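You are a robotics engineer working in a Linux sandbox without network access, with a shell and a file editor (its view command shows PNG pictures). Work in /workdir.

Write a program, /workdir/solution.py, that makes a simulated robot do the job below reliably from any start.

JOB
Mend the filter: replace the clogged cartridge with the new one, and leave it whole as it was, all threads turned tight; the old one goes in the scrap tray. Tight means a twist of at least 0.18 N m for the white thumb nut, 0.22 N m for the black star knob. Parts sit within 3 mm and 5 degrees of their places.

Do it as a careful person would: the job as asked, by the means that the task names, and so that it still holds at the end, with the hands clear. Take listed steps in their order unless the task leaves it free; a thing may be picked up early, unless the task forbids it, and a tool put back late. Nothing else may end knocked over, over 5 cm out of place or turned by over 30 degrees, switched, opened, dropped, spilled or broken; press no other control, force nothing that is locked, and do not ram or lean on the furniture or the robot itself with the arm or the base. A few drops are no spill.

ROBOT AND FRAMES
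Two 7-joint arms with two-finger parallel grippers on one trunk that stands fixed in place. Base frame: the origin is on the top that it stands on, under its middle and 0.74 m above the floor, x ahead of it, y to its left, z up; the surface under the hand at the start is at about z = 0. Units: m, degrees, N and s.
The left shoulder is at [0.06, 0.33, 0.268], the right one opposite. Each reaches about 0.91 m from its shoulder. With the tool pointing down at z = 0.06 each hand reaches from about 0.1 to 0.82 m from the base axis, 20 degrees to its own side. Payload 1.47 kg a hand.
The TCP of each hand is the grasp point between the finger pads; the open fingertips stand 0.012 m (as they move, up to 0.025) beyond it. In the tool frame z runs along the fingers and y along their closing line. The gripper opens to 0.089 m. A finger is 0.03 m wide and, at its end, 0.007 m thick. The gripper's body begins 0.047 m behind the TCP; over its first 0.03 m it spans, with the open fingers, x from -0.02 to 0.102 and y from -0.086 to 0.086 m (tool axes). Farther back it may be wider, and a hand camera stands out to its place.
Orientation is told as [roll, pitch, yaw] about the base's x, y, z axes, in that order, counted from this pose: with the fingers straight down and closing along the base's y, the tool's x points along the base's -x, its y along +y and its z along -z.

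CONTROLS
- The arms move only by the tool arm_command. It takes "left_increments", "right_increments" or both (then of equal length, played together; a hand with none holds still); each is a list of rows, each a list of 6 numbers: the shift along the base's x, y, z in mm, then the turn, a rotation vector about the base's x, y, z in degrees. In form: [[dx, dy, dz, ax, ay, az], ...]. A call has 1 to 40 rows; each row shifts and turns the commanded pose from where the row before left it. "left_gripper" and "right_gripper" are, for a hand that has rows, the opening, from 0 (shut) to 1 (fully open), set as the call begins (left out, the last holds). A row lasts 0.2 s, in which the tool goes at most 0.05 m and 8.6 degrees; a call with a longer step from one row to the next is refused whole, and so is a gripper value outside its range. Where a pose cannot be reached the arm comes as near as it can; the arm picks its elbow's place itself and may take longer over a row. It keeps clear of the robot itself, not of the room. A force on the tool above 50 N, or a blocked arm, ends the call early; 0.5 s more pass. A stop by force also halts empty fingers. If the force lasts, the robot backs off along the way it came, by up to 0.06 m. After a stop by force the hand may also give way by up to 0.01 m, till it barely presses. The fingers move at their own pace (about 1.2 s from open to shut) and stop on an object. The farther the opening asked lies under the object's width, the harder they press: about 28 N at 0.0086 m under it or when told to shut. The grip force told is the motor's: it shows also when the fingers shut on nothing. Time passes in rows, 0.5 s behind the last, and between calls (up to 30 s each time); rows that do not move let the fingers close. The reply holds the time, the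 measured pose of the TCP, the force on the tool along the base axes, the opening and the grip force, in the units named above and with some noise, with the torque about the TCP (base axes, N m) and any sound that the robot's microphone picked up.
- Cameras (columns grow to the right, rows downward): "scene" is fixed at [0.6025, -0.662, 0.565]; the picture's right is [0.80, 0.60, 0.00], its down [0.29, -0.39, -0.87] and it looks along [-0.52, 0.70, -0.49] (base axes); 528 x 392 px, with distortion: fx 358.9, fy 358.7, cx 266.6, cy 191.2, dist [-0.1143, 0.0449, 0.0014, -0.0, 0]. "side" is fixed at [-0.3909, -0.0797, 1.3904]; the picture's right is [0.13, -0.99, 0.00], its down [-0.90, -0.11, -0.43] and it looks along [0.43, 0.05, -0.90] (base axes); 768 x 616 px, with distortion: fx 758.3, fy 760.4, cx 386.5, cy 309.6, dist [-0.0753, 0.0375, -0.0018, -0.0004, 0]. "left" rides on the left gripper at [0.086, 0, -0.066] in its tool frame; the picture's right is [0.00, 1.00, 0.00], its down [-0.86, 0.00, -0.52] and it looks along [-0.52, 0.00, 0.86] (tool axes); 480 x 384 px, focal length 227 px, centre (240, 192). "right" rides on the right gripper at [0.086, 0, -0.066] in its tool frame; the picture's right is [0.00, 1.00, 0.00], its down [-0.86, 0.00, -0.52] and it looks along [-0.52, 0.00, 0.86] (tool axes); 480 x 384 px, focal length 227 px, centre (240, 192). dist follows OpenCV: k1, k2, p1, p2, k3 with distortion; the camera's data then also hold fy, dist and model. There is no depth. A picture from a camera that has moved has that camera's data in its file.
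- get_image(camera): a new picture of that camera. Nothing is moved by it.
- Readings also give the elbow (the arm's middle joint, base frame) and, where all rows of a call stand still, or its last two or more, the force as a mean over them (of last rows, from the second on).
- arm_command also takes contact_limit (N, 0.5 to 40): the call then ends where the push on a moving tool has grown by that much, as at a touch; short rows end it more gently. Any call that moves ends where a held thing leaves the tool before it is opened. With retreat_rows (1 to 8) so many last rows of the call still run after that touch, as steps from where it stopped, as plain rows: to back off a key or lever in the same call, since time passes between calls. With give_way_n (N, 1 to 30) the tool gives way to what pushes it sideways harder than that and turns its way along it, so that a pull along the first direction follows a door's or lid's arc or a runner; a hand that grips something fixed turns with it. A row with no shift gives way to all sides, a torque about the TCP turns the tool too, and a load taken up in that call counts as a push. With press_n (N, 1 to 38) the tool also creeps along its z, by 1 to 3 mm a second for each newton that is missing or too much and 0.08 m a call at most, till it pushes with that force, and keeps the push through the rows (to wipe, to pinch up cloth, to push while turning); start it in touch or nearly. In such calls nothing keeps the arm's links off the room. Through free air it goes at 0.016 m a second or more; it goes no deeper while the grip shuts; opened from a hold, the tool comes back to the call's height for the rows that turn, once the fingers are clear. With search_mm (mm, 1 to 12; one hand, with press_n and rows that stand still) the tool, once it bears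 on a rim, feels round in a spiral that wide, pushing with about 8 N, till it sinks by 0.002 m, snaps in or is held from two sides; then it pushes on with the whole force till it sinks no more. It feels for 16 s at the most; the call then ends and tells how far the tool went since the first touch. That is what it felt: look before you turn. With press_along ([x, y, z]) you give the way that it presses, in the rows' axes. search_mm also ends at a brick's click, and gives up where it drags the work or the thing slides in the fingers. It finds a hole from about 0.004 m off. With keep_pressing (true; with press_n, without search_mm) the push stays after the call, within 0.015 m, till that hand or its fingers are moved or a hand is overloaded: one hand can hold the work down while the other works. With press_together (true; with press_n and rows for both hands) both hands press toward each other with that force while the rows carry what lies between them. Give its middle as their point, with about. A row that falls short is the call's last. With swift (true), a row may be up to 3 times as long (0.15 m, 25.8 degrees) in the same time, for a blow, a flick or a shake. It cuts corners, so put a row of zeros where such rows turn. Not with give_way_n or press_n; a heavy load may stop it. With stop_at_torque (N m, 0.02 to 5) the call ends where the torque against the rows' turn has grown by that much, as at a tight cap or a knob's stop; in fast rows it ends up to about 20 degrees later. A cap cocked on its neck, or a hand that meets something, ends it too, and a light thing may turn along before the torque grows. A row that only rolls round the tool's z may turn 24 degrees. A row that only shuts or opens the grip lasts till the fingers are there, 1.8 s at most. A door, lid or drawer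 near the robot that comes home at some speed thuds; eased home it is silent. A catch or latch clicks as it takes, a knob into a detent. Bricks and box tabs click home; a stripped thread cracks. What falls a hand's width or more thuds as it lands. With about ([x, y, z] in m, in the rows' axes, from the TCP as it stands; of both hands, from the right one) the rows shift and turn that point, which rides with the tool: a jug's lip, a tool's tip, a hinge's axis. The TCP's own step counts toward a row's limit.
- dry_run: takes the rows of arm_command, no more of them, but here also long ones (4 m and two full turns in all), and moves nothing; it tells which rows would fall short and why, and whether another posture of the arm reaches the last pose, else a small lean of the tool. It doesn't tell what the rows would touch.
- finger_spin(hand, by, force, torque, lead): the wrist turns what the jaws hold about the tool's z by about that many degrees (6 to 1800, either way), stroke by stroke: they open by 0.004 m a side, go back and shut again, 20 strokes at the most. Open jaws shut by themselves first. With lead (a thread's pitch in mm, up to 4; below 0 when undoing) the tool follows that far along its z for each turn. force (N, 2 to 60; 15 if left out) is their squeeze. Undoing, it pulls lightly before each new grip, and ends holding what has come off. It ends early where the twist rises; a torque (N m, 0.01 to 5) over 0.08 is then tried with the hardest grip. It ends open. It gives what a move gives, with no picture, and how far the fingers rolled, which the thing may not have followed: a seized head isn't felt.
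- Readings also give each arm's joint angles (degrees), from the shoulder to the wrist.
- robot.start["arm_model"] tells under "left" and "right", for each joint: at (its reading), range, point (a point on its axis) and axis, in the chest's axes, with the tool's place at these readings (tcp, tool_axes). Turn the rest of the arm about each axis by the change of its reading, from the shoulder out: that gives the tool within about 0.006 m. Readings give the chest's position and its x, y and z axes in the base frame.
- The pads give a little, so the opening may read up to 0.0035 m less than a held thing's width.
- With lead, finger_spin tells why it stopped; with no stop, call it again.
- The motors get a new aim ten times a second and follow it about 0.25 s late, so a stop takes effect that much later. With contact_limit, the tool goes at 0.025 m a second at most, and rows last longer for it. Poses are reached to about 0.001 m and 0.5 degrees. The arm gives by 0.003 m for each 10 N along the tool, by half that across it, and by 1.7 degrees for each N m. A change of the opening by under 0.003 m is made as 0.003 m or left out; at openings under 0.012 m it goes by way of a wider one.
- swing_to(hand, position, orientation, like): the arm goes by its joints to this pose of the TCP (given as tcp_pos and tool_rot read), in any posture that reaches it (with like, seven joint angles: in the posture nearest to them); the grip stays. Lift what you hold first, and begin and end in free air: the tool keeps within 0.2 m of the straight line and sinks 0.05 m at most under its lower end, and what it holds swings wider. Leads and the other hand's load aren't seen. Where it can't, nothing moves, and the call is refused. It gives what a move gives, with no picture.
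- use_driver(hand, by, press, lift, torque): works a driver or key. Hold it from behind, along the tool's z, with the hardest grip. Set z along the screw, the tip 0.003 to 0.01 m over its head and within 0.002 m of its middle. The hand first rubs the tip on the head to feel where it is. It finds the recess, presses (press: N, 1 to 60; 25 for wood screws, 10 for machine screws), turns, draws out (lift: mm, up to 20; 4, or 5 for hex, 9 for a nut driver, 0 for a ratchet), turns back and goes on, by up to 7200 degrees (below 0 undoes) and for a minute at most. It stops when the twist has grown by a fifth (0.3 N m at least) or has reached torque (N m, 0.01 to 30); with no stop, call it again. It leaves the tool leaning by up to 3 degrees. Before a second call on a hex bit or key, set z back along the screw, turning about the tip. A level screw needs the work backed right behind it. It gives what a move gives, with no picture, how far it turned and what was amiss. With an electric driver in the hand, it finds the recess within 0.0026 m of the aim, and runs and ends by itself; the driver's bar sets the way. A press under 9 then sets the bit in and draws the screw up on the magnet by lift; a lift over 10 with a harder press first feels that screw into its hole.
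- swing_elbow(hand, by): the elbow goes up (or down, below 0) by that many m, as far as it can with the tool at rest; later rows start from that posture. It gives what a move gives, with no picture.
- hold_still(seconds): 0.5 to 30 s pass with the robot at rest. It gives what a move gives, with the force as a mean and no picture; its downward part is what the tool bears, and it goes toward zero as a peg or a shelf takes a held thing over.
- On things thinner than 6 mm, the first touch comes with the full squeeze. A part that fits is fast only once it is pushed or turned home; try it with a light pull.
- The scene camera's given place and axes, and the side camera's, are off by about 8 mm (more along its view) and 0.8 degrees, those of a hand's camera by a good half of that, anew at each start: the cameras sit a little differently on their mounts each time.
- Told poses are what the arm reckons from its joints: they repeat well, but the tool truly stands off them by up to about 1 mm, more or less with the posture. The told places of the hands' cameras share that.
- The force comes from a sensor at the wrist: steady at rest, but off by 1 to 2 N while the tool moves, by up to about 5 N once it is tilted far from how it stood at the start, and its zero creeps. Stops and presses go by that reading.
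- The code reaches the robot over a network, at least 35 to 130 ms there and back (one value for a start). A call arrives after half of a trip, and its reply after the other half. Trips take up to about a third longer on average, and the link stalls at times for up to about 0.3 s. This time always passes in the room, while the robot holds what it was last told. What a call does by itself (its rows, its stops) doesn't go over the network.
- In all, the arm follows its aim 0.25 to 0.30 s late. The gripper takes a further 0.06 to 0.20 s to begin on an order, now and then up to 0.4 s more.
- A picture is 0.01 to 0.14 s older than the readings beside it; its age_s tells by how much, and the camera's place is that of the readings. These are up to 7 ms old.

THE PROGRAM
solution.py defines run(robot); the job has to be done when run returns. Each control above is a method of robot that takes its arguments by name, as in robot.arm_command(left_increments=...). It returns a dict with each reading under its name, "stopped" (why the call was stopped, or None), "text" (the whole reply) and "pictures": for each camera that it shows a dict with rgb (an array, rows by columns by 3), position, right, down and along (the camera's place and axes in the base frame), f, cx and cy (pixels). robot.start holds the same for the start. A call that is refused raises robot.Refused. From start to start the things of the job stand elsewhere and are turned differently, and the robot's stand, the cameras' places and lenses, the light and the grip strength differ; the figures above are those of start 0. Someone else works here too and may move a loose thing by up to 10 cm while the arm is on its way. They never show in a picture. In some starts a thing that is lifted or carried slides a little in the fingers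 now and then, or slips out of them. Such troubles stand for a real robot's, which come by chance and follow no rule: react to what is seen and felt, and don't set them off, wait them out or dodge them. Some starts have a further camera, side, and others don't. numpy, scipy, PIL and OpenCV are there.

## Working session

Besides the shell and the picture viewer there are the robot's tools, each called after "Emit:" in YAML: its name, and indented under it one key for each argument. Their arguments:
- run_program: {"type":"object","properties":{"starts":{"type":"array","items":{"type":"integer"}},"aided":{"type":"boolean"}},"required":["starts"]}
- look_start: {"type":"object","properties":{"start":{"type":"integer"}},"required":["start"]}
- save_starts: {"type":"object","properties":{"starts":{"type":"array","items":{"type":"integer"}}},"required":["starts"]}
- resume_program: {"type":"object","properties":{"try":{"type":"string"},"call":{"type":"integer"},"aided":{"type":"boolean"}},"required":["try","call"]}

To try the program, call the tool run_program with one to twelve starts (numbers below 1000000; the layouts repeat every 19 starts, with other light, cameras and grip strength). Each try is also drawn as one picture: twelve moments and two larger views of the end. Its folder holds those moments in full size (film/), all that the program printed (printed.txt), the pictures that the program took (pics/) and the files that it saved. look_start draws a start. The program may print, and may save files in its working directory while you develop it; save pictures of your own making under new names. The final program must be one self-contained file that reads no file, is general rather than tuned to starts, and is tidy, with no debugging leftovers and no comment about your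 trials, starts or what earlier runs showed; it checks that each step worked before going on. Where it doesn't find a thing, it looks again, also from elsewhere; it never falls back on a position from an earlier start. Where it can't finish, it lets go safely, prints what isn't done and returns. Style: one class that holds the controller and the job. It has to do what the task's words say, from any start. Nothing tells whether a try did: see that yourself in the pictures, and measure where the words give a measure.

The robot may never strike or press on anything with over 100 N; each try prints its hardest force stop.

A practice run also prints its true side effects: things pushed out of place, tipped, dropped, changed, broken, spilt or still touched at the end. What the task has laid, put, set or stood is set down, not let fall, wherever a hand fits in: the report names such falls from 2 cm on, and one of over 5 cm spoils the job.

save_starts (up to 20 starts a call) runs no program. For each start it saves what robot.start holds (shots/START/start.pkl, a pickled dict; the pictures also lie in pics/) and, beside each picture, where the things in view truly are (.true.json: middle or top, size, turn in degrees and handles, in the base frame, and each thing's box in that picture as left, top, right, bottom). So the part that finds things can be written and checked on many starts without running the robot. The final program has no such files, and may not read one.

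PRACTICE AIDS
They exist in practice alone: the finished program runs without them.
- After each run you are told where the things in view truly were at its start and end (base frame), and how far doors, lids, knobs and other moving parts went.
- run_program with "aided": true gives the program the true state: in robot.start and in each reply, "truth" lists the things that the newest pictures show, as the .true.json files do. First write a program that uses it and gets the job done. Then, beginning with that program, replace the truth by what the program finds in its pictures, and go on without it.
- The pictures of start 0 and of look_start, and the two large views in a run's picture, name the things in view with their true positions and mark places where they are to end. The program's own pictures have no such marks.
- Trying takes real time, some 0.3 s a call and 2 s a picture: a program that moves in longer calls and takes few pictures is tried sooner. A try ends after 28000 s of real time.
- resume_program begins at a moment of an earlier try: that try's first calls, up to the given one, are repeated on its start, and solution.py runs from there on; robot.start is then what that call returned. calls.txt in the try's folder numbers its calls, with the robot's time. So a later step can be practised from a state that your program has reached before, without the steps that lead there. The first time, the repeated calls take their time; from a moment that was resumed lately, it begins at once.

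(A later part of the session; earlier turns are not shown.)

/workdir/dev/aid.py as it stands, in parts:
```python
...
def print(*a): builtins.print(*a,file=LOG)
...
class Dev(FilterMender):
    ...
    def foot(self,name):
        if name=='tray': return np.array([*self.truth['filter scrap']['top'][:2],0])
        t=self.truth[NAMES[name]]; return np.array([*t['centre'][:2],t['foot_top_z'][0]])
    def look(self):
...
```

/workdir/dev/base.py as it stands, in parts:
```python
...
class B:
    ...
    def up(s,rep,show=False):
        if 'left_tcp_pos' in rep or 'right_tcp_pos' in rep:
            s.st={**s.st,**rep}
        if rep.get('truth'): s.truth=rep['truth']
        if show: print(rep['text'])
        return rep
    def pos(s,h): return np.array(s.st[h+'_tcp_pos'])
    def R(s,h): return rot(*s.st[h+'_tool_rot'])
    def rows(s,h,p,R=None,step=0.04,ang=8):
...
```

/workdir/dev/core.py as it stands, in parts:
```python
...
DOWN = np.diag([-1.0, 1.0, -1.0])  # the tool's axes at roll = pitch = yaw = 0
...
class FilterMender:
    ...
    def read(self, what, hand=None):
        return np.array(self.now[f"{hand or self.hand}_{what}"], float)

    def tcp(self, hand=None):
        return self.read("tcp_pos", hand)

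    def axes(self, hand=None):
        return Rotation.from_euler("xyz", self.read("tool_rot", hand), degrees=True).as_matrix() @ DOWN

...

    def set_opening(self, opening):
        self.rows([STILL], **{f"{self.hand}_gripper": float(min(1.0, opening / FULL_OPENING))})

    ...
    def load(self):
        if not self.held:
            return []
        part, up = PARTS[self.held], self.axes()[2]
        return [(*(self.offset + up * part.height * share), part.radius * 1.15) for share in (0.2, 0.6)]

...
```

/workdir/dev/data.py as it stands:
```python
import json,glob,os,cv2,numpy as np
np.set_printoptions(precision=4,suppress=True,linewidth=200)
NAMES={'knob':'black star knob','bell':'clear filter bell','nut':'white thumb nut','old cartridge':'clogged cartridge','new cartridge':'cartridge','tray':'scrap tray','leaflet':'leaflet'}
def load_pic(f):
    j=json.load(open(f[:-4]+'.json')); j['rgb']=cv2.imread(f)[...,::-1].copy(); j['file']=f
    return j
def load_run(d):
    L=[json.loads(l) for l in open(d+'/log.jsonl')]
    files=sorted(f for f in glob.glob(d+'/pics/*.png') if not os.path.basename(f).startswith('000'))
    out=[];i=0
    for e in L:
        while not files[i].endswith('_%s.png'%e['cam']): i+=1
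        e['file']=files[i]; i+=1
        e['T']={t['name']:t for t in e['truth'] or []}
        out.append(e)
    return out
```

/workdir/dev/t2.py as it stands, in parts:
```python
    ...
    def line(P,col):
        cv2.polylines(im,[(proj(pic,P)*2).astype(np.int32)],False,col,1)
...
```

```bash
cd /workdir && cat >> dev/data.py <<'E'
def proj(pic,P):
    d=np.asarray(P,float)-pic['position']; z=d@pic['along']; x=d@pic['right']/z; y=d@pic['down']/z
    if 'dist' in pic:
        k1,k2=pic['dist'][:2]; r2=x*x+y*y; s=1+k1*r2+k2*r2*r2; x,y=x*s,y*s
    return np.stack([pic['f']*x+pic['cx'],pic.get('fy',pic['f'])*y+pic['cy']],-1),z
def shots(s):
    import pickle
    st=pickle.load(open(f'shots/{s}/start.pkl','rb')); T={}
    for f in glob.glob(f'shots/{s}/pics/*.true.json'):
        for t in json.load(open(f))['things']: T[t['name']]=t
    return st,T
E
cat > dev/c1.py <<'E'
exec(open('dev/data.py').read())
M=np.array([[1,0,-1],[-.5,1,-.5],[.3,.5,.2]],np.float32)
def feat(p): return np.log(cv2.GaussianBlur(p['rgb'].astype(np.float32),(0,0),0.7)+4)@M.T
def wood(p,F):
    g=np.mgrid[-0.1:0.55:0.005,-0.45:0.45:0.005,0:1].reshape(3,-1).T
    uv,z=proj(p,g); h,w=F.shape[:2]; ok=(z>0)&(uv>=0).all(1)&(uv<[w-1,h-1]).all(1)
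    f=F[uv[ok,1].astype(int),uv[ok,0].astype(int)]
    f=f[(f[:,2]>3.6)&(f[:,2]<5.45)]
    return f
for s in range(19):
    st,T=shots(s); o=[]
    for c,p in st['pictures'].items():
        F=feat(p); f=wood(p,F)
        H,a,b=np.histogram2d(f[:,0],f[:,1],bins=(60,30),range=((-.2,1.3),(-.3,.45)))
        H=cv2.GaussianBlur(H,(0,0),1); i,j=np.unravel_index(H.argmax(),H.shape)
        k=(abs(f[:,0]-a[i])<.08)&(abs(f[:,1]-b[j])<.05)
        o.append('%s %s %.2f'%(c[:2],np.median(f[k],0).round(2),k.mean()))
    print(s,*o)
E
python3 dev/c1.py
```

```text
0 sc [0.42 0.09 4.76] 0.60 ri [0.5  0.08 4.64] 0.60 le [0.46 0.08 4.8 ] 0.60 si [0.44 0.09 4.71] 0.58
1 sc [0.52 0.09 4.68] 0.66 ri [0.55 0.07 4.58] 0.66 le [0.52 0.07 4.73] 0.78 si [0.52 0.07 4.67] 0.67
2 sc [0.49 0.09 4.77] 0.44 ri [0.46 0.08 4.69] 0.60 le [0.47 0.08 4.57] 0.59 si [0.44 0.09 4.64] 0.64
3 sc [0.5  0.08 4.86] 0.53 ri [0.48 0.08 4.86] 0.72 le [0.48 0.09 5.08] 0.83 si [0.45 0.08 4.8 ] 0.68
4 sc [0.62 0.05 4.81] 0.64 ri [0.5  0.07 4.71] 0.85 le [0.52 0.06 5.04] 0.64 si [0.37 0.07 4.8 ] 0.61
5 sc [0.53 0.1  4.72] 0.45 ri [0.46 0.11 4.82] 0.62 le [0.52 0.1  4.73] 0.58 si [0.5  0.1  4.74] 0.64
6 sc [0.44 0.07 4.67] 0.44 ri [0.47 0.07 4.61] 0.69 le [0.48 0.05 4.78] 0.71 si [0.45 0.06 4.46] 0.60
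7 sc [0.41 0.08 4.56] 0.53 ri [0.35 0.09 4.7 ] 0.63 le [0.37 0.08 4.57] 0.65 si [0.4  0.07 4.47] 0.65
8 sc [0.46 0.07 4.91] 0.64 ri [0.43 0.07 4.9 ] 0.66 le [0.42 0.08 4.76] 0.63 si [0.42 0.07 4.9 ] 0.59
9 sc [0.46 0.09 4.7 ] 0.42 ri [0.4  0.1  4.79] 0.62 le [0.34 0.1  4.72] 0.52 si [0.49 0.09 4.48] 0.59
10 sc [0.01 0.05 5.23] 0.48 ri [0.4  0.09 4.89] 0.54 le [0.07 0.05 5.21] 0.39 si [0.41 0.09 4.62] 0.52
11 sc [0.45 0.08 4.72] 0.60 ri [0.53 0.07 4.66] 0.66 le [0.43 0.09 4.66] 0.66 si [0.32 0.11 4.64] 0.65
12 sc [0.49 0.07 4.67] 0.68 ri [0.42 0.08 4.86] 0.66 le [0.41 0.09 4.74] 0.67 si [0.56 0.07 4.46] 0.68
13 sc [0.46 0.1  4.79] 0.55 ri [0.46 0.08 4.97] 0.67 le [0.51 0.08 4.83] 0.65 si [0.45 0.08 4.66] 0.67
14 sc [0.43 0.08 4.57] 0.55 ri [0.5  0.06 4.68] 0.65 le [0.44 0.08 4.91] 0.74 si [0.48 0.08 4.71] 0.63
15 sc [0.4  0.05 4.73] 0.64 ri [0.4  0.09 4.67] 0.61 le [0.41 0.09 4.83] 0.74 si [0.47 0.08 4.56] 0.65
16 sc [0.48 0.09 5.26] 0.44 ri [0.5  0.08 4.77] 0.69 le [0.24 0.03 5.06] 0.37 si [0.52 0.07 4.73] 0.62
17 sc [0.58 0.1  4.8 ] 0.45 ri [0.51 0.1  4.75] 0.61 le [0.58 0.1  4.81] 0.64 si [0.49 0.1  4.8 ] 0.61
18 sc [0.43 0.1  4.83] 0.67 ri [0.47 0.09 4.89] 0.65 le [0.44 0.1  4.83] 0.67 si [0.4  0.09 4.83] 0.63
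```

```bash
cd /workdir && cat > dev/c2.py <<'E'
exec(open('dev/data.py').read())
M=np.array([[1,0,-1],[-.5,1,-.5],[.3,.5,.2]],np.float32)
def feat(p):
    F=np.log(cv2.GaussianBlur(p['rgb'].astype(np.float32),(0,0),0.7)+4)@M.T
    f=F[::3,::3].reshape(-1,3); f=f[(f[:,2]>3.6)&(f[:,2]<5.45)]
    w=np.array([.47,.08,0])
    for s in (.13,.1,.07,.07):
        k=np.exp(-((f[:,0]-w[0])/s)**2-((f[:,1]-w[1])/s*3)**2); w=k@f/k.sum()
    return F-w.astype(np.float32),w
from collections import defaultdict
S=defaultdict(list); W=defaultdict(list)
ang=np.linspace(0,6.28,12,endpoint=False)
for d in sorted(glob.glob('runs/024*')):
    for e in load_run(d):
        if e['cam'] not in('left','right'): continue
        p=load_pic(e['file']); F,w=feat(p); W[d[5:]+e['cam']].append(w)
        for n,r,z in (('knob',.006,.028),('bell',.010,.113),('nut',.009,.02),('new cartridge',.021,.06),('old cartridge',.021,.06),('tray',.03,.004)):
            t=e['T'].get(NAMES[n])
            if not t or t['tilt']>3 or 'box' not in t: continue
            if n not in('knob','tray') and np.hypot(*np.subtract(t['centre'],e['T'].get(NAMES['knob'],t)['centre'])[:2])<.01: continue
            if n in('nut','old cartridge','new cartridge') and np.hypot(*np.subtract(t['centre'],e['T'].get(NAMES['bell'],t)['centre'])[:2])<.01: continue
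            if 'cart' in n and np.hypot(*np.subtract(t['centre'],e['T'].get(NAMES['nut'],t)['centre'])[:2])<.01: continue
            P=np.c_[t['centre'][0]+r*np.cos(ang),t['centre'][1]+r*np.sin(ang),0*ang+t['foot_top_z'][0]+z]
            v=p['position']-P.mean(0)
            if v[2]/np.linalg.norm(v)<.6 or np.linalg.norm(v)>.3: continue
            uv,zz=proj(p,P)
            if (uv<0).any() or (uv[:,0]>479).any() or (uv[:,1]>383).any() or (uv[:,1].max()>215 and abs(uv[:,0].mean()-240)>15): continue
            S[n].append(np.median(F[uv[:,1].astype(int),uv[:,0].astype(int)],0))
for n,v in S.items(): print(n,len(v)); print(np.percentile(v,[0,5,50,95,100],0).T.round(2))
for n,v in W.items(): print(n,len(v),np.percentile(v,[0,50,100],0).T.round(2).ravel())
E
python3 dev/c2.py
```

```text
024_start0right 5 [0.49 0.49 0.5  0.08 0.08 0.08 4.65 4.78 4.83]
024_start0left 22 [0.43 0.46 0.48 0.08 0.08 0.09 4.59 4.73 4.89]
024_start1right 5 [0.54 0.54 0.55 0.07 0.07 0.07 4.53 4.62 4.64]
024_start1left 80 [0.48 0.51 0.52 0.07 0.07 0.08 4.55 4.73 4.94]
024_start10right 3 [0.39 0.39 0.39 0.08 0.08 0.09 4.81 4.88 4.93]
024_start10left 1 [0.34 0.34 0.34 0.09 0.09 0.09 4.78 4.78 4.78]
024_start11right 5 [0.52 0.52 0.52 0.07 0.07 0.07 4.63 4.69 4.7 ]
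024_start11left 80 [0.41 0.43 0.45 0.08 0.09 0.09 4.41 4.63 4.86]
024_start12right 5 [0.41 0.41 0.41 0.08 0.08 0.08 4.7  4.78 4.91]
024_start12left 54 [0.37 0.41 0.42 0.08 0.09 0.09 4.46 4.65 4.93]
024_start13right 3 [0.45 0.45 0.45 0.08 0.08 0.08 4.84 4.89 4.93]
024_start13left 1 [0.52 0.52 0.52 0.08 0.08 0.08 4.78 4.78 4.78]
024_start3right 5 [0.46 0.47 0.48 0.08 0.08 0.08 4.65 4.77 4.86]
024_start3left 22 [0.45 0.49 0.49 0.08 0.09 0.09 4.86 4.98 5.06]
024_start5right 5 [0.44 0.45 0.45 0.11 0.11 0.11 4.63 4.73 4.88]
024_start5left 22 [0.5  0.52 0.53 0.1  0.1  0.1  4.57 4.7  4.77]
024_start6right 5 [0.46 0.47 0.47 0.07 0.07 0.07 4.64 4.67 4.8 ]
024_start6left 80 [0.45 0.48 0.49 0.04 0.05 0.05 4.56 4.75 4.9 ]
024_start7right 5 [0.34 0.35 0.35 0.09 0.09 0.09 4.71 4.77 4.89]
024_start7left 80 [0.34 0.37 0.39 0.08 0.08 0.09 4.26 4.56 4.75]
024_start8right 5 [0.41 0.42 0.43 0.07 0.07 0.07 4.78 4.86 5.  ]
024_start8left 80 [0.38 0.42 0.44 0.07 0.08 0.08 4.43 4.73 4.94]
024_start9right 3 [0.39 0.39 0.39 0.09 0.09 0.09 4.87 4.96 4.96]
024_start9left 1 [0.35 0.35 0.35 0.1  0.1  0.1  4.63 4.63 4.63]
```

```bash
cd /workdir && sed -i "s/ or 'box' not in t//" dev/c2.py && sed -i '$d' dev/c2.py && python3 dev/c2.py
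```

```text
knob 174
[[-0.42 -0.38 -0.32 -0.27 -0.21]
 [-0.09 -0.08 -0.06 -0.04 -0.03]
 [-2.6  -2.01 -1.34 -0.41 -0.03]]
new cartridge 21
[[-0.36 -0.36 -0.34 -0.25 -0.24]
 [-0.06 -0.06 -0.05 -0.04 -0.03]
 [ 0.36  0.38  0.51  0.6   0.61]]
bell 119
[[-1.54 -1.39 -1.01 -0.61 -0.45]
 [-0.14 -0.13 -0.11 -0.06 -0.04]
 [-1.47 -1.3  -1.01 -0.28 -0.1 ]]
nut 101
[[-0.32 -0.31 -0.27 -0.17 -0.05]
 [-0.05 -0.05 -0.04 -0.02 -0.01]
 [-1.33 -0.9  -0.41  0.43  0.51]]
old cartridge 6
[[-0.22 -0.22 -0.2  -0.2  -0.2 ]
 [-0.48 -0.47 -0.41 -0.39 -0.39]
 [-0.49 -0.46 -0.32 -0.29 -0.29]]
tray 12
[[ 0.24  0.25  0.85  0.98  0.98]
 [-0.33 -0.27  0.34  0.4   0.4 ]
 [-2.01 -1.78 -0.54 -0.   -0.  ]]
```

```bash
cd /workdir && cat > dev/vis.py <<'E'
exec(open('dev/data.py').read())
from scipy.spatial.transform import Rotation
UP=np.array([0,0,1.]); DOWN=np.diag([-1.,1,-1])
WOOD,GREY,WHITE,BLACK,BLUE,PINK,YELLOW,ANY=range(8)
SHAPES={
 'filter':[(0.004,0.042,0.05,BLUE)],
 'knob':[(0,0.02,0.011,BLACK),(0.014,0.028,0.018,BLACK)],
 'bell':[(0.093,0.113,0.016,BLUE),(0.113,0.113,0.0035,ANY)],
 'nut':[(0,0.004,0.02,WHITE),(0.002,0.02,0.014,WHITE),(0,0,0.005,ANY),(0.02,0.02,0.005,ANY)],
 'new cartridge':[(0,0.06,0.028,GREY),(0,0,0.013,ANY),(0.06,0.06,0.013,ANY)],
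 'old cartridge':[(0,0.06,0.028,PINK),(0,0,0.013,ANY),(0.06,0.06,0.013,ANY)],
}
HEIGHT={'filter':0.042,'knob':0.028,'bell':0.113,'nut':0.02,'new cartridge':0.06,'old cartridge':0.06}
class V:
    @staticmethod
    def ramp(x,zero,one): return np.clip((x-zero)/(one-zero),0,1)
    def develop(self,picture,tcp=None,axes=None,opening=None):
        mix=np.array([[1,0,-1],[-.5,1,-.5],[.3,.5,.2]],np.float32)
        shades=np.log(cv2.GaussianBlur(picture['rgb'].astype(np.float32),(0,0),0.7)+4)@mix.T
        lit=shades[::3,::3].reshape(-1,3); lit=lit[(lit[:,2]>3.6)&(lit[:,2]<5.45)]
        wood=np.array([.47,.08,0])
        for spread in (.13,.1,.07,.07):
            weight=np.exp(-((lit[:,0]-wood[0])/spread)**2-((lit[:,1]-wood[1])*3/spread)**2)+1e-9
            wood=weight@lit/weight.sum()
        warm,green,bright=np.moveaxis(shades-wood.astype(np.float32),-1,0); ramp=self.ramp
        grey=ramp(warm,-.06,-.18)*ramp(warm,-.75,-.55)*ramp(abs(green+.04),.18,.1)
        colours=np.dstack([ramp(abs(warm),.19,.11)*ramp(abs(green),.07,.04)*ramp(bright,-1.6,-1.1),grey,grey*ramp(bright,-1.4,-.7),
            np.maximum(grey*ramp(bright,.2,-.4),ramp(bright,-1.2,-1.7)*ramp(warm,-.9,-.65)),ramp(warm,-.45,-.7),ramp(green,-.12,-.24),ramp(warm,.2,.5)*ramp(green,.03,.15),np.ones_like(warm)])
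        view=dict(picture,shades=shades*np.float32([1.5,2,1]),colours=colours,position=np.array(picture['position'],float),frame=np.array([picture[k] for k in('right','down','along')],float))
        seen=np.ones(warm.shape,np.uint8)
        if tcp is not None:
            tip=0.014+0.013*np.sqrt(max(0,1-(opening/0.089)**2))
            for side in(-1,1):
                box=[(x,side*(opening/2+out),z) for x in(-.02,.02) for out,z in((-.003,tip),(.011,tip),(-.003,-.022),(.034,-.035),(.04,-.06),(-.003,-.05))]
                cv2.fillConvexPoly(seen,cv2.convexHull(self.project(view,tcp+np.array(box)@axes.T).astype(np.int32)),0)
            seen[-24:]=0
        seen[[0,-1]]=seen[:,[0,-1]]=0
        view['seen']=seen
        return view
    @staticmethod
    def project(view,points):
        local=(points-view['position'])@view['frame'].T
        flat=local[...,:2]/local[...,2:].clip(1e-3)
        if 'dist' in view:
            square=(flat**2).sum(-1,keepdims=True).clip(0,4)
            flat=flat*(1+square*(view['dist'][0]+square*view['dist'][1]))
        return (flat*view['f']+[view['cx'],view['cy']]-0.5).clip(-3000,3000).astype(np.float32)
    def sample(self,view,pixels,colour):
        height,width=view['seen'].shape
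        at=np.rint(pixels[...,1]).clip(0,height-1).astype(int),np.rint(pixels[...,0]).clip(0,width-1).astype(int)
        return view['colours'][at+(colour,)],view['seen'][at]
    @staticmethod
    def outline(shape,eye):
        away,high=eye[0],eye[2]; edges=[]
        for bottom,top,radius,colour in shape:
            count=int(radius*900)+14; angle=np.arange(count)*2*np.pi/count
            radial=np.c_[np.cos(angle),np.sin(angle),0*angle]
            pieces=[(radial*radius+z*UP,np.cross(UP,radial)*2*np.pi*radius/count) for z in {bottom,top}]
            if away>radius and top>bottom:
                count=int((top-bottom)*250)+1; rise=bottom+(np.arange(count)+.5)/count*(top-bottom)
                for side in(-1,1):
                    angle=side*np.arccos(radius/away)
                    pieces.append((np.array([np.cos(angle),np.sin(angle),0])*radius+np.outer(rise,UP),np.tile(UP*(top-bottom)/count,(count,1))))
            points,steps=map(np.concatenate,zip(*pieces))
            rays=eye-points; rays/=np.linalg.norm(rays,axis=1,keepdims=True)
            normals=np.cross(steps,rays); length=np.linalg.norm(normals,axis=1)
            normals*=(np.sign(((points-UP*(bottom+top)/2)*normals).sum(1))/(length+1e-9))[:,None]
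            way=points[:,None]+rays[:,None]*np.geomspace(0.001,0.1,14)[:,None]
            hidden=np.any([(way[...,2]>a)&(way[...,2]<b)&(np.hypot(way[...,0],way[...,1])<r-1e-4) for a,b,r,_ in shape],(0,2))
            edges.append([x[~hidden] for x in(points,normals,length,np.full(len(points),colour))])
        return [np.concatenate(x) for x in zip(*edges)]
    def match(self,view,edges,feet,frames,width):
        points,normals,length,colour=edges
        inner,outer=(self.project(view,feet[:,None]+(points+normals*s*width)@frames.transpose(0,2,1)) for s in(-1,1))
        step=np.linalg.norm(np.subtract(*(cv2.remap(view['shades'],p,None,cv2.INTER_LINEAR) for p in(inner,outer))),axis=-1)
        fits,seen=self.sample(view,1.5*inner-0.5*outer,colour)
        weight=seen*self.sample(view,outer,0)[1]*length
        return (weight*step/(step+0.25)*(0.25+0.75*fits)).sum(1),weight.sum(1)
    def agree(self,views,shape,feet,axes,blur):
        hit=total=0
        for view in views:
            sight=view['position']-feet
            high=(sight*axes).sum(1,keepdims=True); out=sight-high*axes; away=np.linalg.norm(out,axis=1,keepdims=True); out=out/away
            edges=self.outline(shape,np.array([away[0,0],0,high[0,0]]))
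            pixel=np.linalg.norm(sight[0]-axes[0]*shape[-1][1])/view['f']
            a,b=self.match(view,edges,feet,np.stack([out,np.cross(axes,out),axes],-1),max(blur,pixel))
            hit,total=hit+a/pixel,total+b/pixel
        return hit-0.2*total,hit/(total+1e-9)
    def fit(self,views,name,foot,axis=UP,spread=(.004,.004,0,0),rounds=9):
        shape=SHAPES[name]; reach=HEIGHT[name]-0.01
        mean=np.r_[foot+axis*reach,axis]; spread=np.array([*spread[:3],*[np.radians(spread[3])]*3])
        dice=np.random.default_rng(0).standard_normal((rounds,90,6)); dice[:,0]=0
        for throw in dice:
            tries=mean+throw*spread; axes=tries[:,3:]/np.linalg.norm(tries[:,3:],axis=1,keepdims=True)
            feet=tries[:,:3]-axes*reach
            score,quality=self.agree(views,shape,feet,axes,min(0.004,0.6*spread[:3].max()))
            best=np.argsort(-score)[:10]
            mean,spread=np.c_[tries[:,:3],axes][best].mean(0),0.4*spread+0.55*tries[best].std(0)
        return feet[best].mean(0),mean[3:]/np.linalg.norm(mean[3:]),score[best].mean(),quality[best].mean()
    def view_of(self,e):
        p=load_pic(e['file']); h=e['cam']
        if h in('left','right'):
            n=e['now']; return self.develop(p,np.array(n[h+'_tcp_pos']),Rotation.from_euler('xyz',n[h+'_tool_rot'],degrees=True).as_matrix()@DOWN,n[h+'_opening'])
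        return self.develop(p)
    def draw(self,view,items,half=None,size=380):
        im=(255*(view['rgb'][...,::-1]/255.)**0.7).astype(np.uint8); im[view['seen']==0,2]=90
        k=4; im=cv2.resize(im,None,fx=k,fy=k,interpolation=cv2.INTER_CUBIC); A=[]
        for name,foot,axis in items:
            s=view['position']-foot; h=s@axis; o=s-h*axis; d=np.linalg.norm(o); o/=d
            P=self.outline(SHAPES[name],np.array([d,0,h]))[0]@np.array([o,np.cross(axis,o),axis])+foot
            A.append((self.project(view,P)+.5)*k)
        A=np.concatenate(A); c=(A.max(0)+A.min(0))/2; half=half or max(60,(A.max(0)-A.min(0)).max()*.68); s=size/2/half
        im=cv2.warpAffine(im,np.array([[s,0,size/2-c[0]*s],[0,s,size/2-c[1]*s]]),(size,size),flags=cv2.INTER_AREA)
        for p in (A-c)*s+size/2: cv2.circle(im,tuple(np.rint(p).astype(int)),1,(0,255,0),-1)
        return im
def sheet(ims,out,cols=5):
    ims=list(ims)
    while len(ims)%cols: ims.append(ims[0]*0)
    cv2.imwrite(out,np.vstack([np.hstack(ims[i:i+cols]) for i in range(0,len(ims),cols)]))
def true_foot(e,n):
    if n=='filter': return None
    t=e['T'].get(NAMES[n]); 
    return t and np.array([*t['centre'][:2],t['foot_top_z'][0]])
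E
cat > dev/c3.py <<'E'
exec(open('dev/vis.py').read())
import time
v=V(); R={os.path.basename(e['file'])[:3]:e for e in load_run('runs/024_start1')}
ims=[]
for k,n in [('060','knob'),('060','filter'),('062','knob'),('091','bell'),('095','bell'),('112','nut'),('118','nut'),('118','filter'),('148','old cartridge'),('151','old cartridge'),('172','new cartridge'),('175','new cartridge'),('187','new cartridge'),('204','nut'),('220','nut'),('243','bell'),('259','bell'),('275','knob'),('278','knob'),('290','knob')]:
    e=R[k]; view=v.view_of(e); f=true_foot(e,n) if n!='filter' else np.array([.22,-.03,0])
    t0=time.time(); foot,ax,s,q=v.fit([view],n,f); 
    print(k,n,((view['frame']@(foot-f))*1000).round(1),round(s),round(q,2),round(time.time()-t0,2))
    ims.append(v.draw(view,[(n,foot,ax)]))
sheet(ims,'v/a.png')
E
python3 dev/c3.py
```

```text
060 knob [ 1.5 -5.6 -3.4] 55 0.4 0.04
060 filter [-0.6 -3.7 -2.2] 91 0.45 0.04
062 knob [ 1.6 -5.6 -3.4] 66 0.37 0.04
091 bell [ 0.8 -5.7 -3.5] 100 0.62 0.04
095 bell [ 1.4 -7.4 -4.4] 88 0.44 0.04
112 nut [ 0.9 -5.3 -3.2] 134 0.62 0.06
118 nut [ 1.6 -6.7 -4. ] 201 0.58 0.06
118 filter [ 0.9 -4.9 -2.9] 159 0.49 0.04
148 old cartridge [ 1.3 -3.5 -7.3] 164 0.61 0.06
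151 old cartridge [ 1.5 -0.1 -0.3] 164 0.58 0.04
172 new cartridge [-0.9 -4.4 -9.1] 78 0.32 0.06
175 new cartridge [ 1.4 -0.5 -1. ] 106 0.36 0.06
187 new cartridge [ 1.5 -1.6 -3.4] 59 0.43 0.04
204 nut [ 0.7 -5.2 -3.1] 134 0.57 0.06
220 nut [ 1.9 -5.6 -3.4] 69 0.44 0.06
243 bell [ 1.4 -5.  -3. ] 101 0.63 0.04
259 bell [ 1.3 -7.  -4.3] 80 0.64 0.04
275 knob [ 0.5 -3.1 -1.9] 47 0.42 0.04
278 knob [ 1.5 -5.2 -3.1] 44 0.35 0.04
290 knob [ 2.3 -4.5 -2.8] 27 0.31 0.04
```

View /workdir/v/a.png

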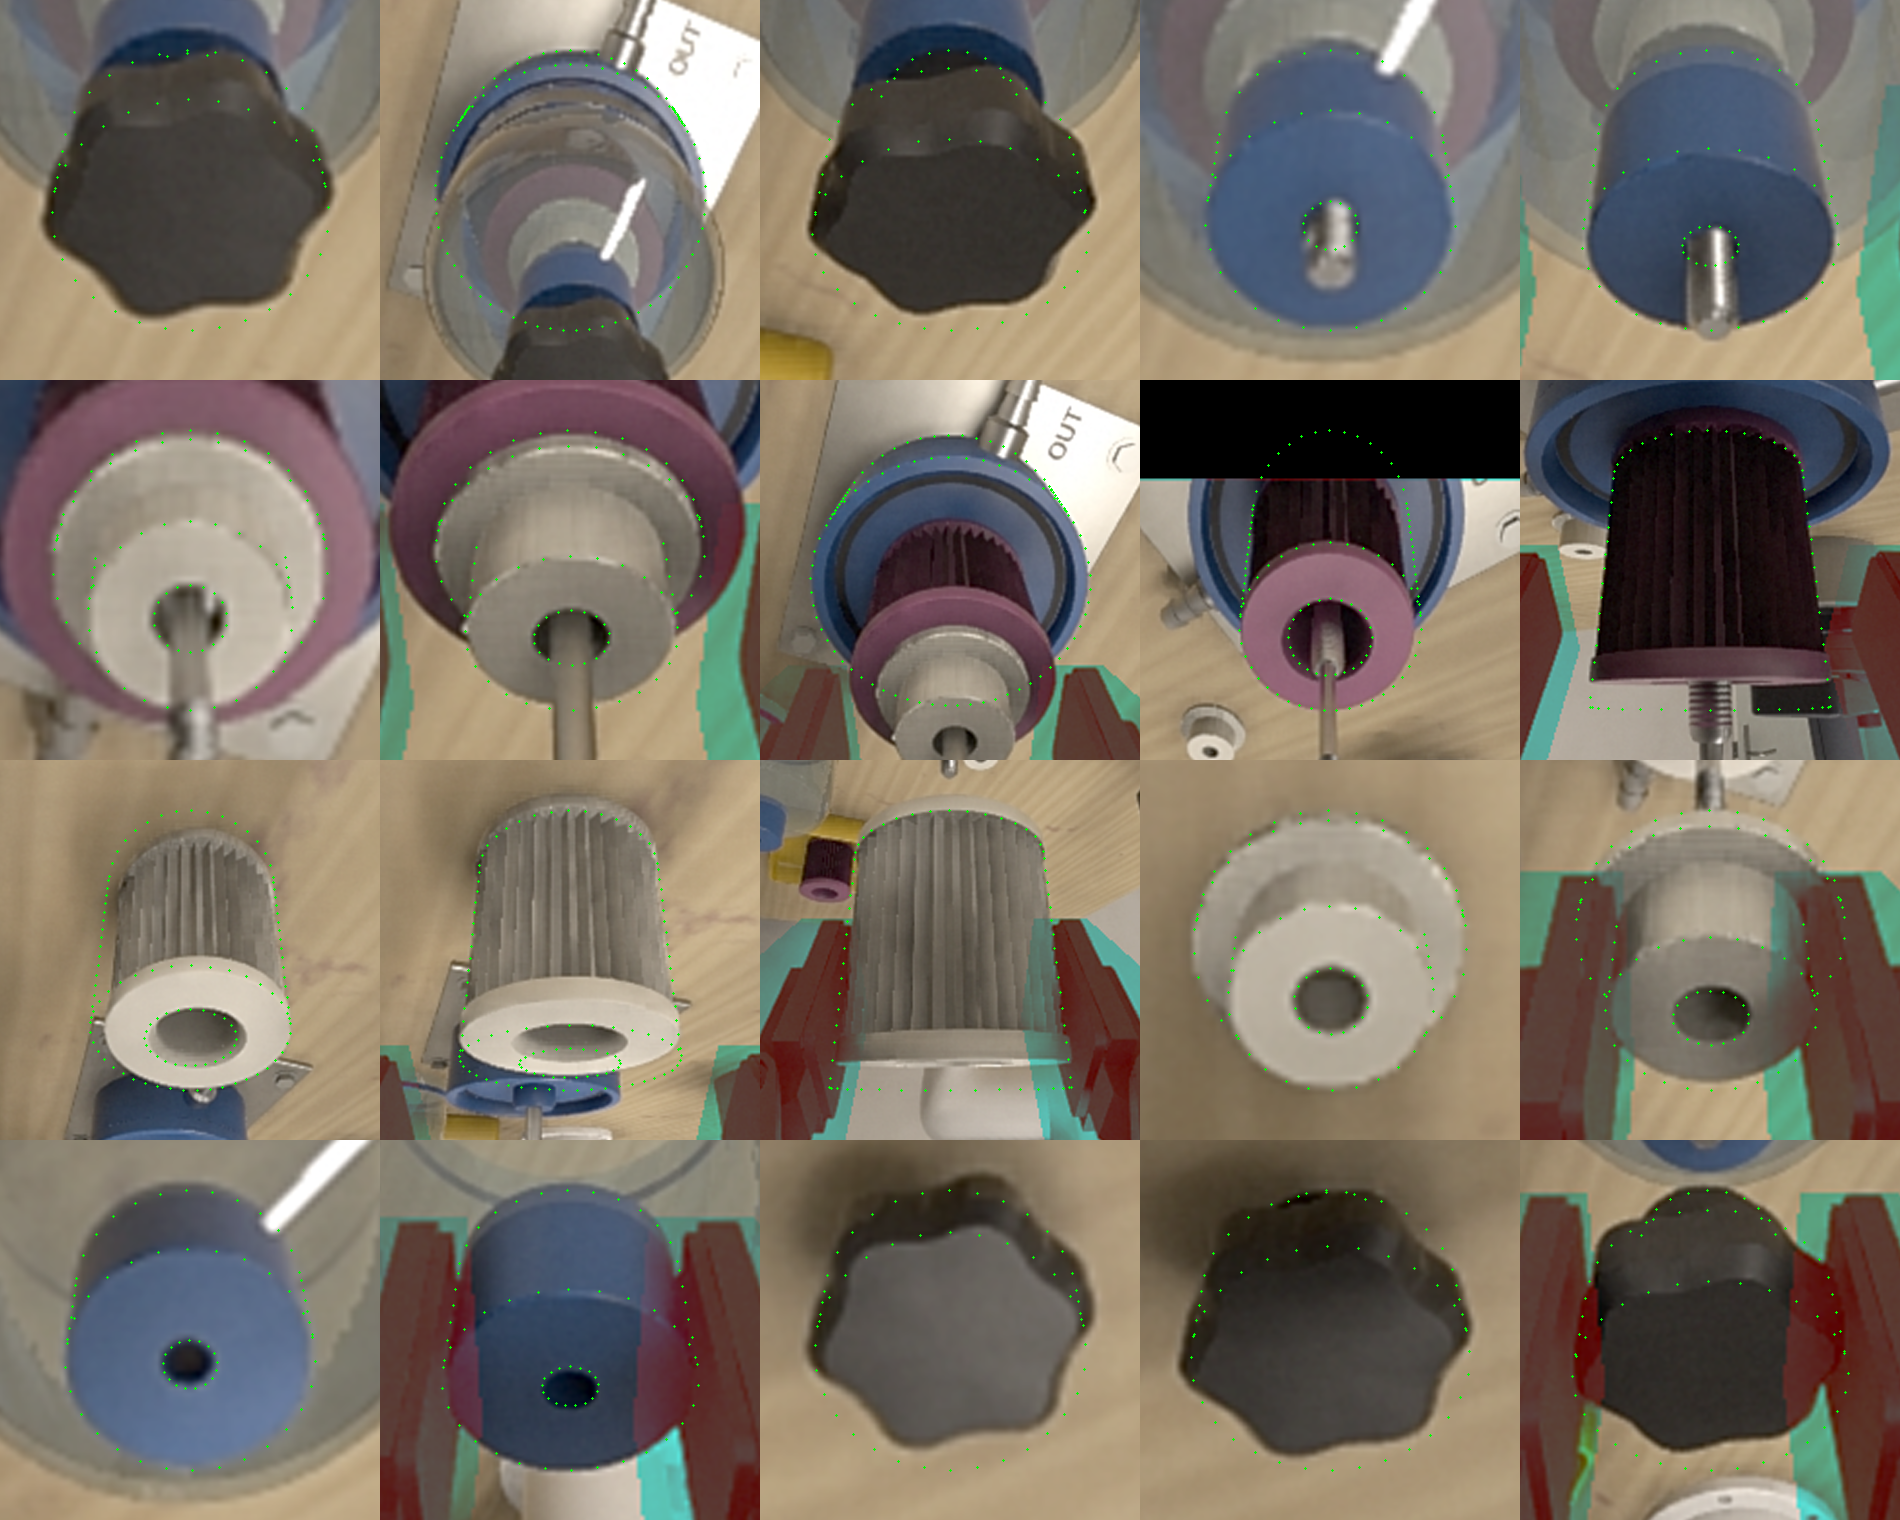

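```bash
cd /workdir && cat >> dev/vis.py <<'E'
def corrected(view,c):
    v=dict(view); v.setdefault('told',(view['position'],view['frame'])); p,F=v['told']
    v['position']=p+c[:3]@F; v['frame']=Rotation.from_rotvec(c[3:]).as_matrix().T@F
    return v
def solve(S,sig=0.0005):
    A=[np.diag([1/.0035]*3+[1/np.radians(.4)]*3)]; b=[np.zeros(6)]
    for (p,F),ray,P in S:
        l=F@(P-p); Q=np.eye(3)-np.outer(ray,ray)
        A.append(Q@np.c_[np.eye(3),np.cross(np.eye(3),l).T]/sig); b.append(Q@l/sig)
    A,b=np.vstack(A),np.concatenate(b); c=np.linalg.lstsq(A,b,rcond=None)[0]
    return c,(b-A@c)[6:].reshape(-1,3)*sig
def cases(d,hand='left'):
    out=[]; R=load_run(d); rod=true_foot(R[0],'knob') if NAMES['knob'] in R[0]['T'] else None
    for e in R:
        if e['cam']!=hand: continue
        n=e['now']; tcp=np.array(n[hand+'_tcp_pos'])
        F={k:true_foot(e,k) for k in HEIGHT if k!='filter' and NAMES[k] in e['T'] and e['T'][NAMES[k]]['tilt']<2}
        c=[(f[2]+HEIGHT[k],k) for k,f in F.items() if np.hypot(*(f-tcp)[:2])<.035 and tcp[2]-f[2]-HEIGHT[k]<.15]
        if c: k=max(c)[1]; out.append((e,k,F[k]))
    return out
E
cat > dev/c4.py <<'E'
exec(open('dev/vis.py').read())
import pickle
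v=V(); CAL={}
for d in ['023_start4']+['024_start%d'%s for s in (1,6,7,8,11,12)]:
    C=[(v.view_of(e),k,f,e) for e,k,f in cases('runs/'+d)]; c=np.zeros(6)
    for it in range(3):
        S=[];K=[]
        for view,k,f,e in C:
            if e['held']==k or k=='knob' or (it==0 and 'cart' in k): continue
            w=corrected(view,c); foot,_,s,q=v.fit([w],k,f,spread=(.004,.004,0,0) if it==0 else (.002,.002,.002,0))
            top=(HEIGHT[k]-.01)*UP; ray=w['frame']@(foot+top-w['position']); ray/=np.linalg.norm(ray)
            S.append((w['told'],ray,f+top)); K.append(k)
        c,r=solve(S)
    CAL[d]=c; print(d,len(S),(c[:3]*1000).round(1),np.degrees(c[3:]).round(2),'rms',(np.sqrt((r**2).mean(0))*1000).round(2),{k:(r[np.array(K)==k].mean(0)*1000).round(1).tolist() for k in sorted(set(K))})
pickle.dump(CAL,open('dev/cal.pkl','wb'))
E
python3 dev/c4.py
```

```text
023_start4 31 [ 1.1 -3.8 -0.1] [ 0.12 -0.38  0.15] rms [0.29 0.31 0.07] {'bell': [-0.1, 0.1, -0.0], 'new cartridge': [0.3, -0.0, 0.0], 'nut': [-0.1, -0.1, -0.0], 'old cartridge': [0.2, 0.0, 0.0]}
024_start1 30 [-1.8  6.2  0.8] [0.15 0.26 0.26] rms [0.3  0.29 0.07] {'bell': [-0.1, -0.1, 0.0], 'new cartridge': [-0.3, 0.0, 0.0], 'nut': [0.1, -0.0, -0.0], 'old cartridge': [0.3, 0.3, -0.0]}
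024_start6 30 [4.3 2.5 1.6] [-0.22 -0.06 -0.16] rms [0.34 0.45 0.09] {'bell': [0.3, 0.1, -0.0], 'new cartridge': [-0.1, -0.1, 0.1], 'nut': [-0.3, -0.2, -0.0], 'old cartridge': [0.2, 0.2, 0.0]}
024_start7 30 [ 4.3 -1.9 -0.3] [-0.01  0.16  0.06] rms [0.32 0.47 0.12] {'bell': [0.2, -0.3, 0.0], 'new cartridge': [-0.2, -0.0, 0.0], 'nut': [-0.0, 0.3, -0.0], 'old cartridge': [-0.1, -0.0, 0.1]}
024_start8 30 [0.7 0.7 2.3] [-0.42 -1.31  0.11] rms [1.35 0.47 0.13] {'bell': [0.3, -0.1, -0.0], 'new cartridge': [0.6, -0.1, -0.0], 'nut': [-0.3, 0.2, 0.0], 'old cartridge': [-0.7, -0.2, 0.0]}
024_start11 30 [-6.8 -1.2  7. ] [-0.12  0.22 -0.01] rms [0.48 0.37 0.14] {'bell': [-0.3, -0.0, 0.0], 'new cartridge': [-0.1, 0.1, 0.1], 'nut': [0.4, 0.1, -0.0], 'old cartridge': [-0.2, -0.2, 0.0]}
024_start12 21 [-2.2 -1.1 -9.7] [ 0.13 -0.25 -0.41] rms [0.42 0.24 0.08] {'bell': [0.2, -0.2, 0.0], 'new cartridge': [-0.2, -0.0, 0.0], 'nut': [-0.2, -0.0, -0.0], 'old cartridge': [0.2, 0.2, -0.1]}
```

```bash
cd /workdir && cat > dev/c5.py <<'E'
exec(open('dev/vis.py').read())
import pickle
v=V(); CAL=pickle.load(open('dev/cal.pkl','rb'))
from collections import defaultdict
H=defaultdict(float); N=defaultdict(float)
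LIM={'knob':(.025,-.004,.034),'bell':(.05,-.005,.12),'nut':(.025,-.004,.026),'new cartridge':(.034,-.004,.066),'filter':(.06,-.004,.06)}
for d in ['023_start4']+['024_start%d'%s for s in (1,6,7,11,12)]:
    R=load_run('runs/'+d); rod=true_foot(R[0],'knob')*[1,1,0]
    for e in R:
        if e['cam']!='left': continue
        view=None
        for k,(rm,z0,z1) in LIM.items():
            f=rod if k=='filter' else true_foot(e,k)
            if f is None or np.linalg.norm(f-e['position'])>.3: continue
            b=true_foot(e,'bell')
            if k=='filter' and b is not None and np.hypot(*(b-f)[:2])<.02: continue
            if k!='filter' and (np.hypot(*(f-rod)[:2])<.02 and f[2]<.15 and k!='knob' or e['T'][NAMES[k]]['tilt']>1): continue
            view=view or corrected(v.view_of(e),CAL[d])
            uv=v.project(view,f+HEIGHT[k]*.7*UP)
            if not(30<uv[0]<450 and 30<uv[1]<260): continue
            f=v.fit([view],k,f,spread=(.0006,.0006,0,0),rounds=4)[0]
            g=cv2.magnitude(*[np.linalg.norm(cv2.Sobel(view['shades'],-1,a,b)/4,axis=-1) for a,b in((1,0),(0,1))]); g=g/(g+.25)*view['seen']
            st=(z1-z0)/240; r,z=np.meshgrid(np.arange(0,rm,st),np.arange(z1,z0,-st)); az=np.arctan2(*(view['position']-f)[1::-1])
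            for a in np.radians(np.arange(-110,111,10)):
                P=f+np.dstack([r*np.cos(az+a),r*np.sin(az+a),z]); uv=v.project(view,P)
                H[k]=H[k]+cv2.remap(g,uv,None,1); N[k]=N[k]+cv2.remap(view['seen'].astype(np.float32),uv,None,1)
ims=[]
for k,(rm,z0,z1) in LIM.items():
    m=H[k]/(N[k]+1); m=(255*(m-m.min())/(m.max()-m.min())).astype(np.uint8); st=(z1-z0)/240
    im=cv2.applyColorMap(cv2.resize(m,None,fx=2.4,fy=2.4),cv2.COLORMAP_INFERNO)
    t=.005 if rm<.04 else .01
    for z in np.arange(0,z1,t): y=int((z1-z)/st*2.4); cv2.line(im,(0,y),(12,y),(255,255,255)); cv2.putText(im,'%d'%round(z*1000),(14,y+4),0,.4,(255,255,255))
    for r in np.arange(t,rm,t): x=int(r/st*2.4); cv2.line(im,(x,0),(x,10),(255,255,255)); cv2.putText(im,'%d'%round(r*1000),(x-6,22),0,.4,(255,255,255))
    ims.append(im[:575])
    s=cv2.GaussianBlur(m.astype(np.float32),(0,0),1); pk=np.argwhere((s==cv2.dilate(s,np.ones((9,9))))&(s>120))
    print(k,[(round(j*st*1e3,1),round((z1-i*st)*1e3,1),int(s[i,j])) for i,j in pk.tolist()])
cv2.imwrite('v/a.png',np.hstack(ims))
E
python3 dev/c5.py
```

```text
knob [(18.2, 14.7, 253), (10.9, 0.3, 226), (13.0, -3.8, 161)]
bell [(0.0, 115.3, 237), (2.6, 112.7, 235), (15.6, 112.7, 177), (0.0, 110.6, 237), (16.1, 94.0, 165), (15.6, 89.3, 175), (6.2, 74.7, 121), (0.0, 67.4, 134), (43.2, 7.5, 131)]
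nut [(0.0, 24.4, 169), (0.4, 20.9, 133), (5.0, 20.0, 252), (14.0, 19.7, 168), (0.1, 15.2, 223), (14.1, 4.6, 127), (20.0, 3.6, 182)]
new cartridge [(28.0, 59.9, 230), (14.3, 59.6, 244), (28.3, 54.6, 236), (6.7, 52.6, 192), (0.9, 52.3, 157), (1.8, 49.1, 156), (28.0, 43.0, 152), (1.8, 42.4, 120), (10.5, 41.5, 122), (17.2, 41.5, 127), (8.2, 40.9, 122), (5.8, 38.9, 120), (27.7, 36.8, 152), (1.5, 35.7, 121), (5.8, 27.2, 149), (27.7, 25.2, 161), (10.2, 24.3, 157), (9.9, 19.3, 159), (7.9, 18.5, 162), (5.8, 17.9, 160), (10.2, 16.7, 159), (1.2, 16.1, 167), (8.2, 15.5, 162), (4.1, 14.7, 158), (0.0, 12.0, 176), (8.2, 11.7, 160), (8.2, 7.1, 162), (28.3, 5.0, 217), (28.0, -0.2, 193), (18.7, -2.5, 146), (5.8, -3.4, 180), (1.2, -3.7, 185), (3.2, -3.7, 185), (14.0, -3.7, 156)]
filter [(34.1, 60.0, 130), (36.0, 60.0, 129), (33.6, 54.4, 132), (45.1, 52.5, 176), (32.8, 52.0, 135), (28.3, 46.1, 165), (45.3, 41.6, 247), (49.9, 41.3, 235), (28.5, 38.9, 181), (0.0, 37.3, 120), (42.9, 35.2, 230), (50.9, 35.2, 174), (28.0, 34.4, 200), (39.7, 33.9, 214), (4.3, 31.5, 122), (50.1, 28.8, 159), (9.3, 28.3, 133), (0.0, 26.1, 124), (4.3, 26.1, 123), (42.1, 26.1, 162), (3.5, 16.3, 145), (50.1, 4.0, 197)]
```

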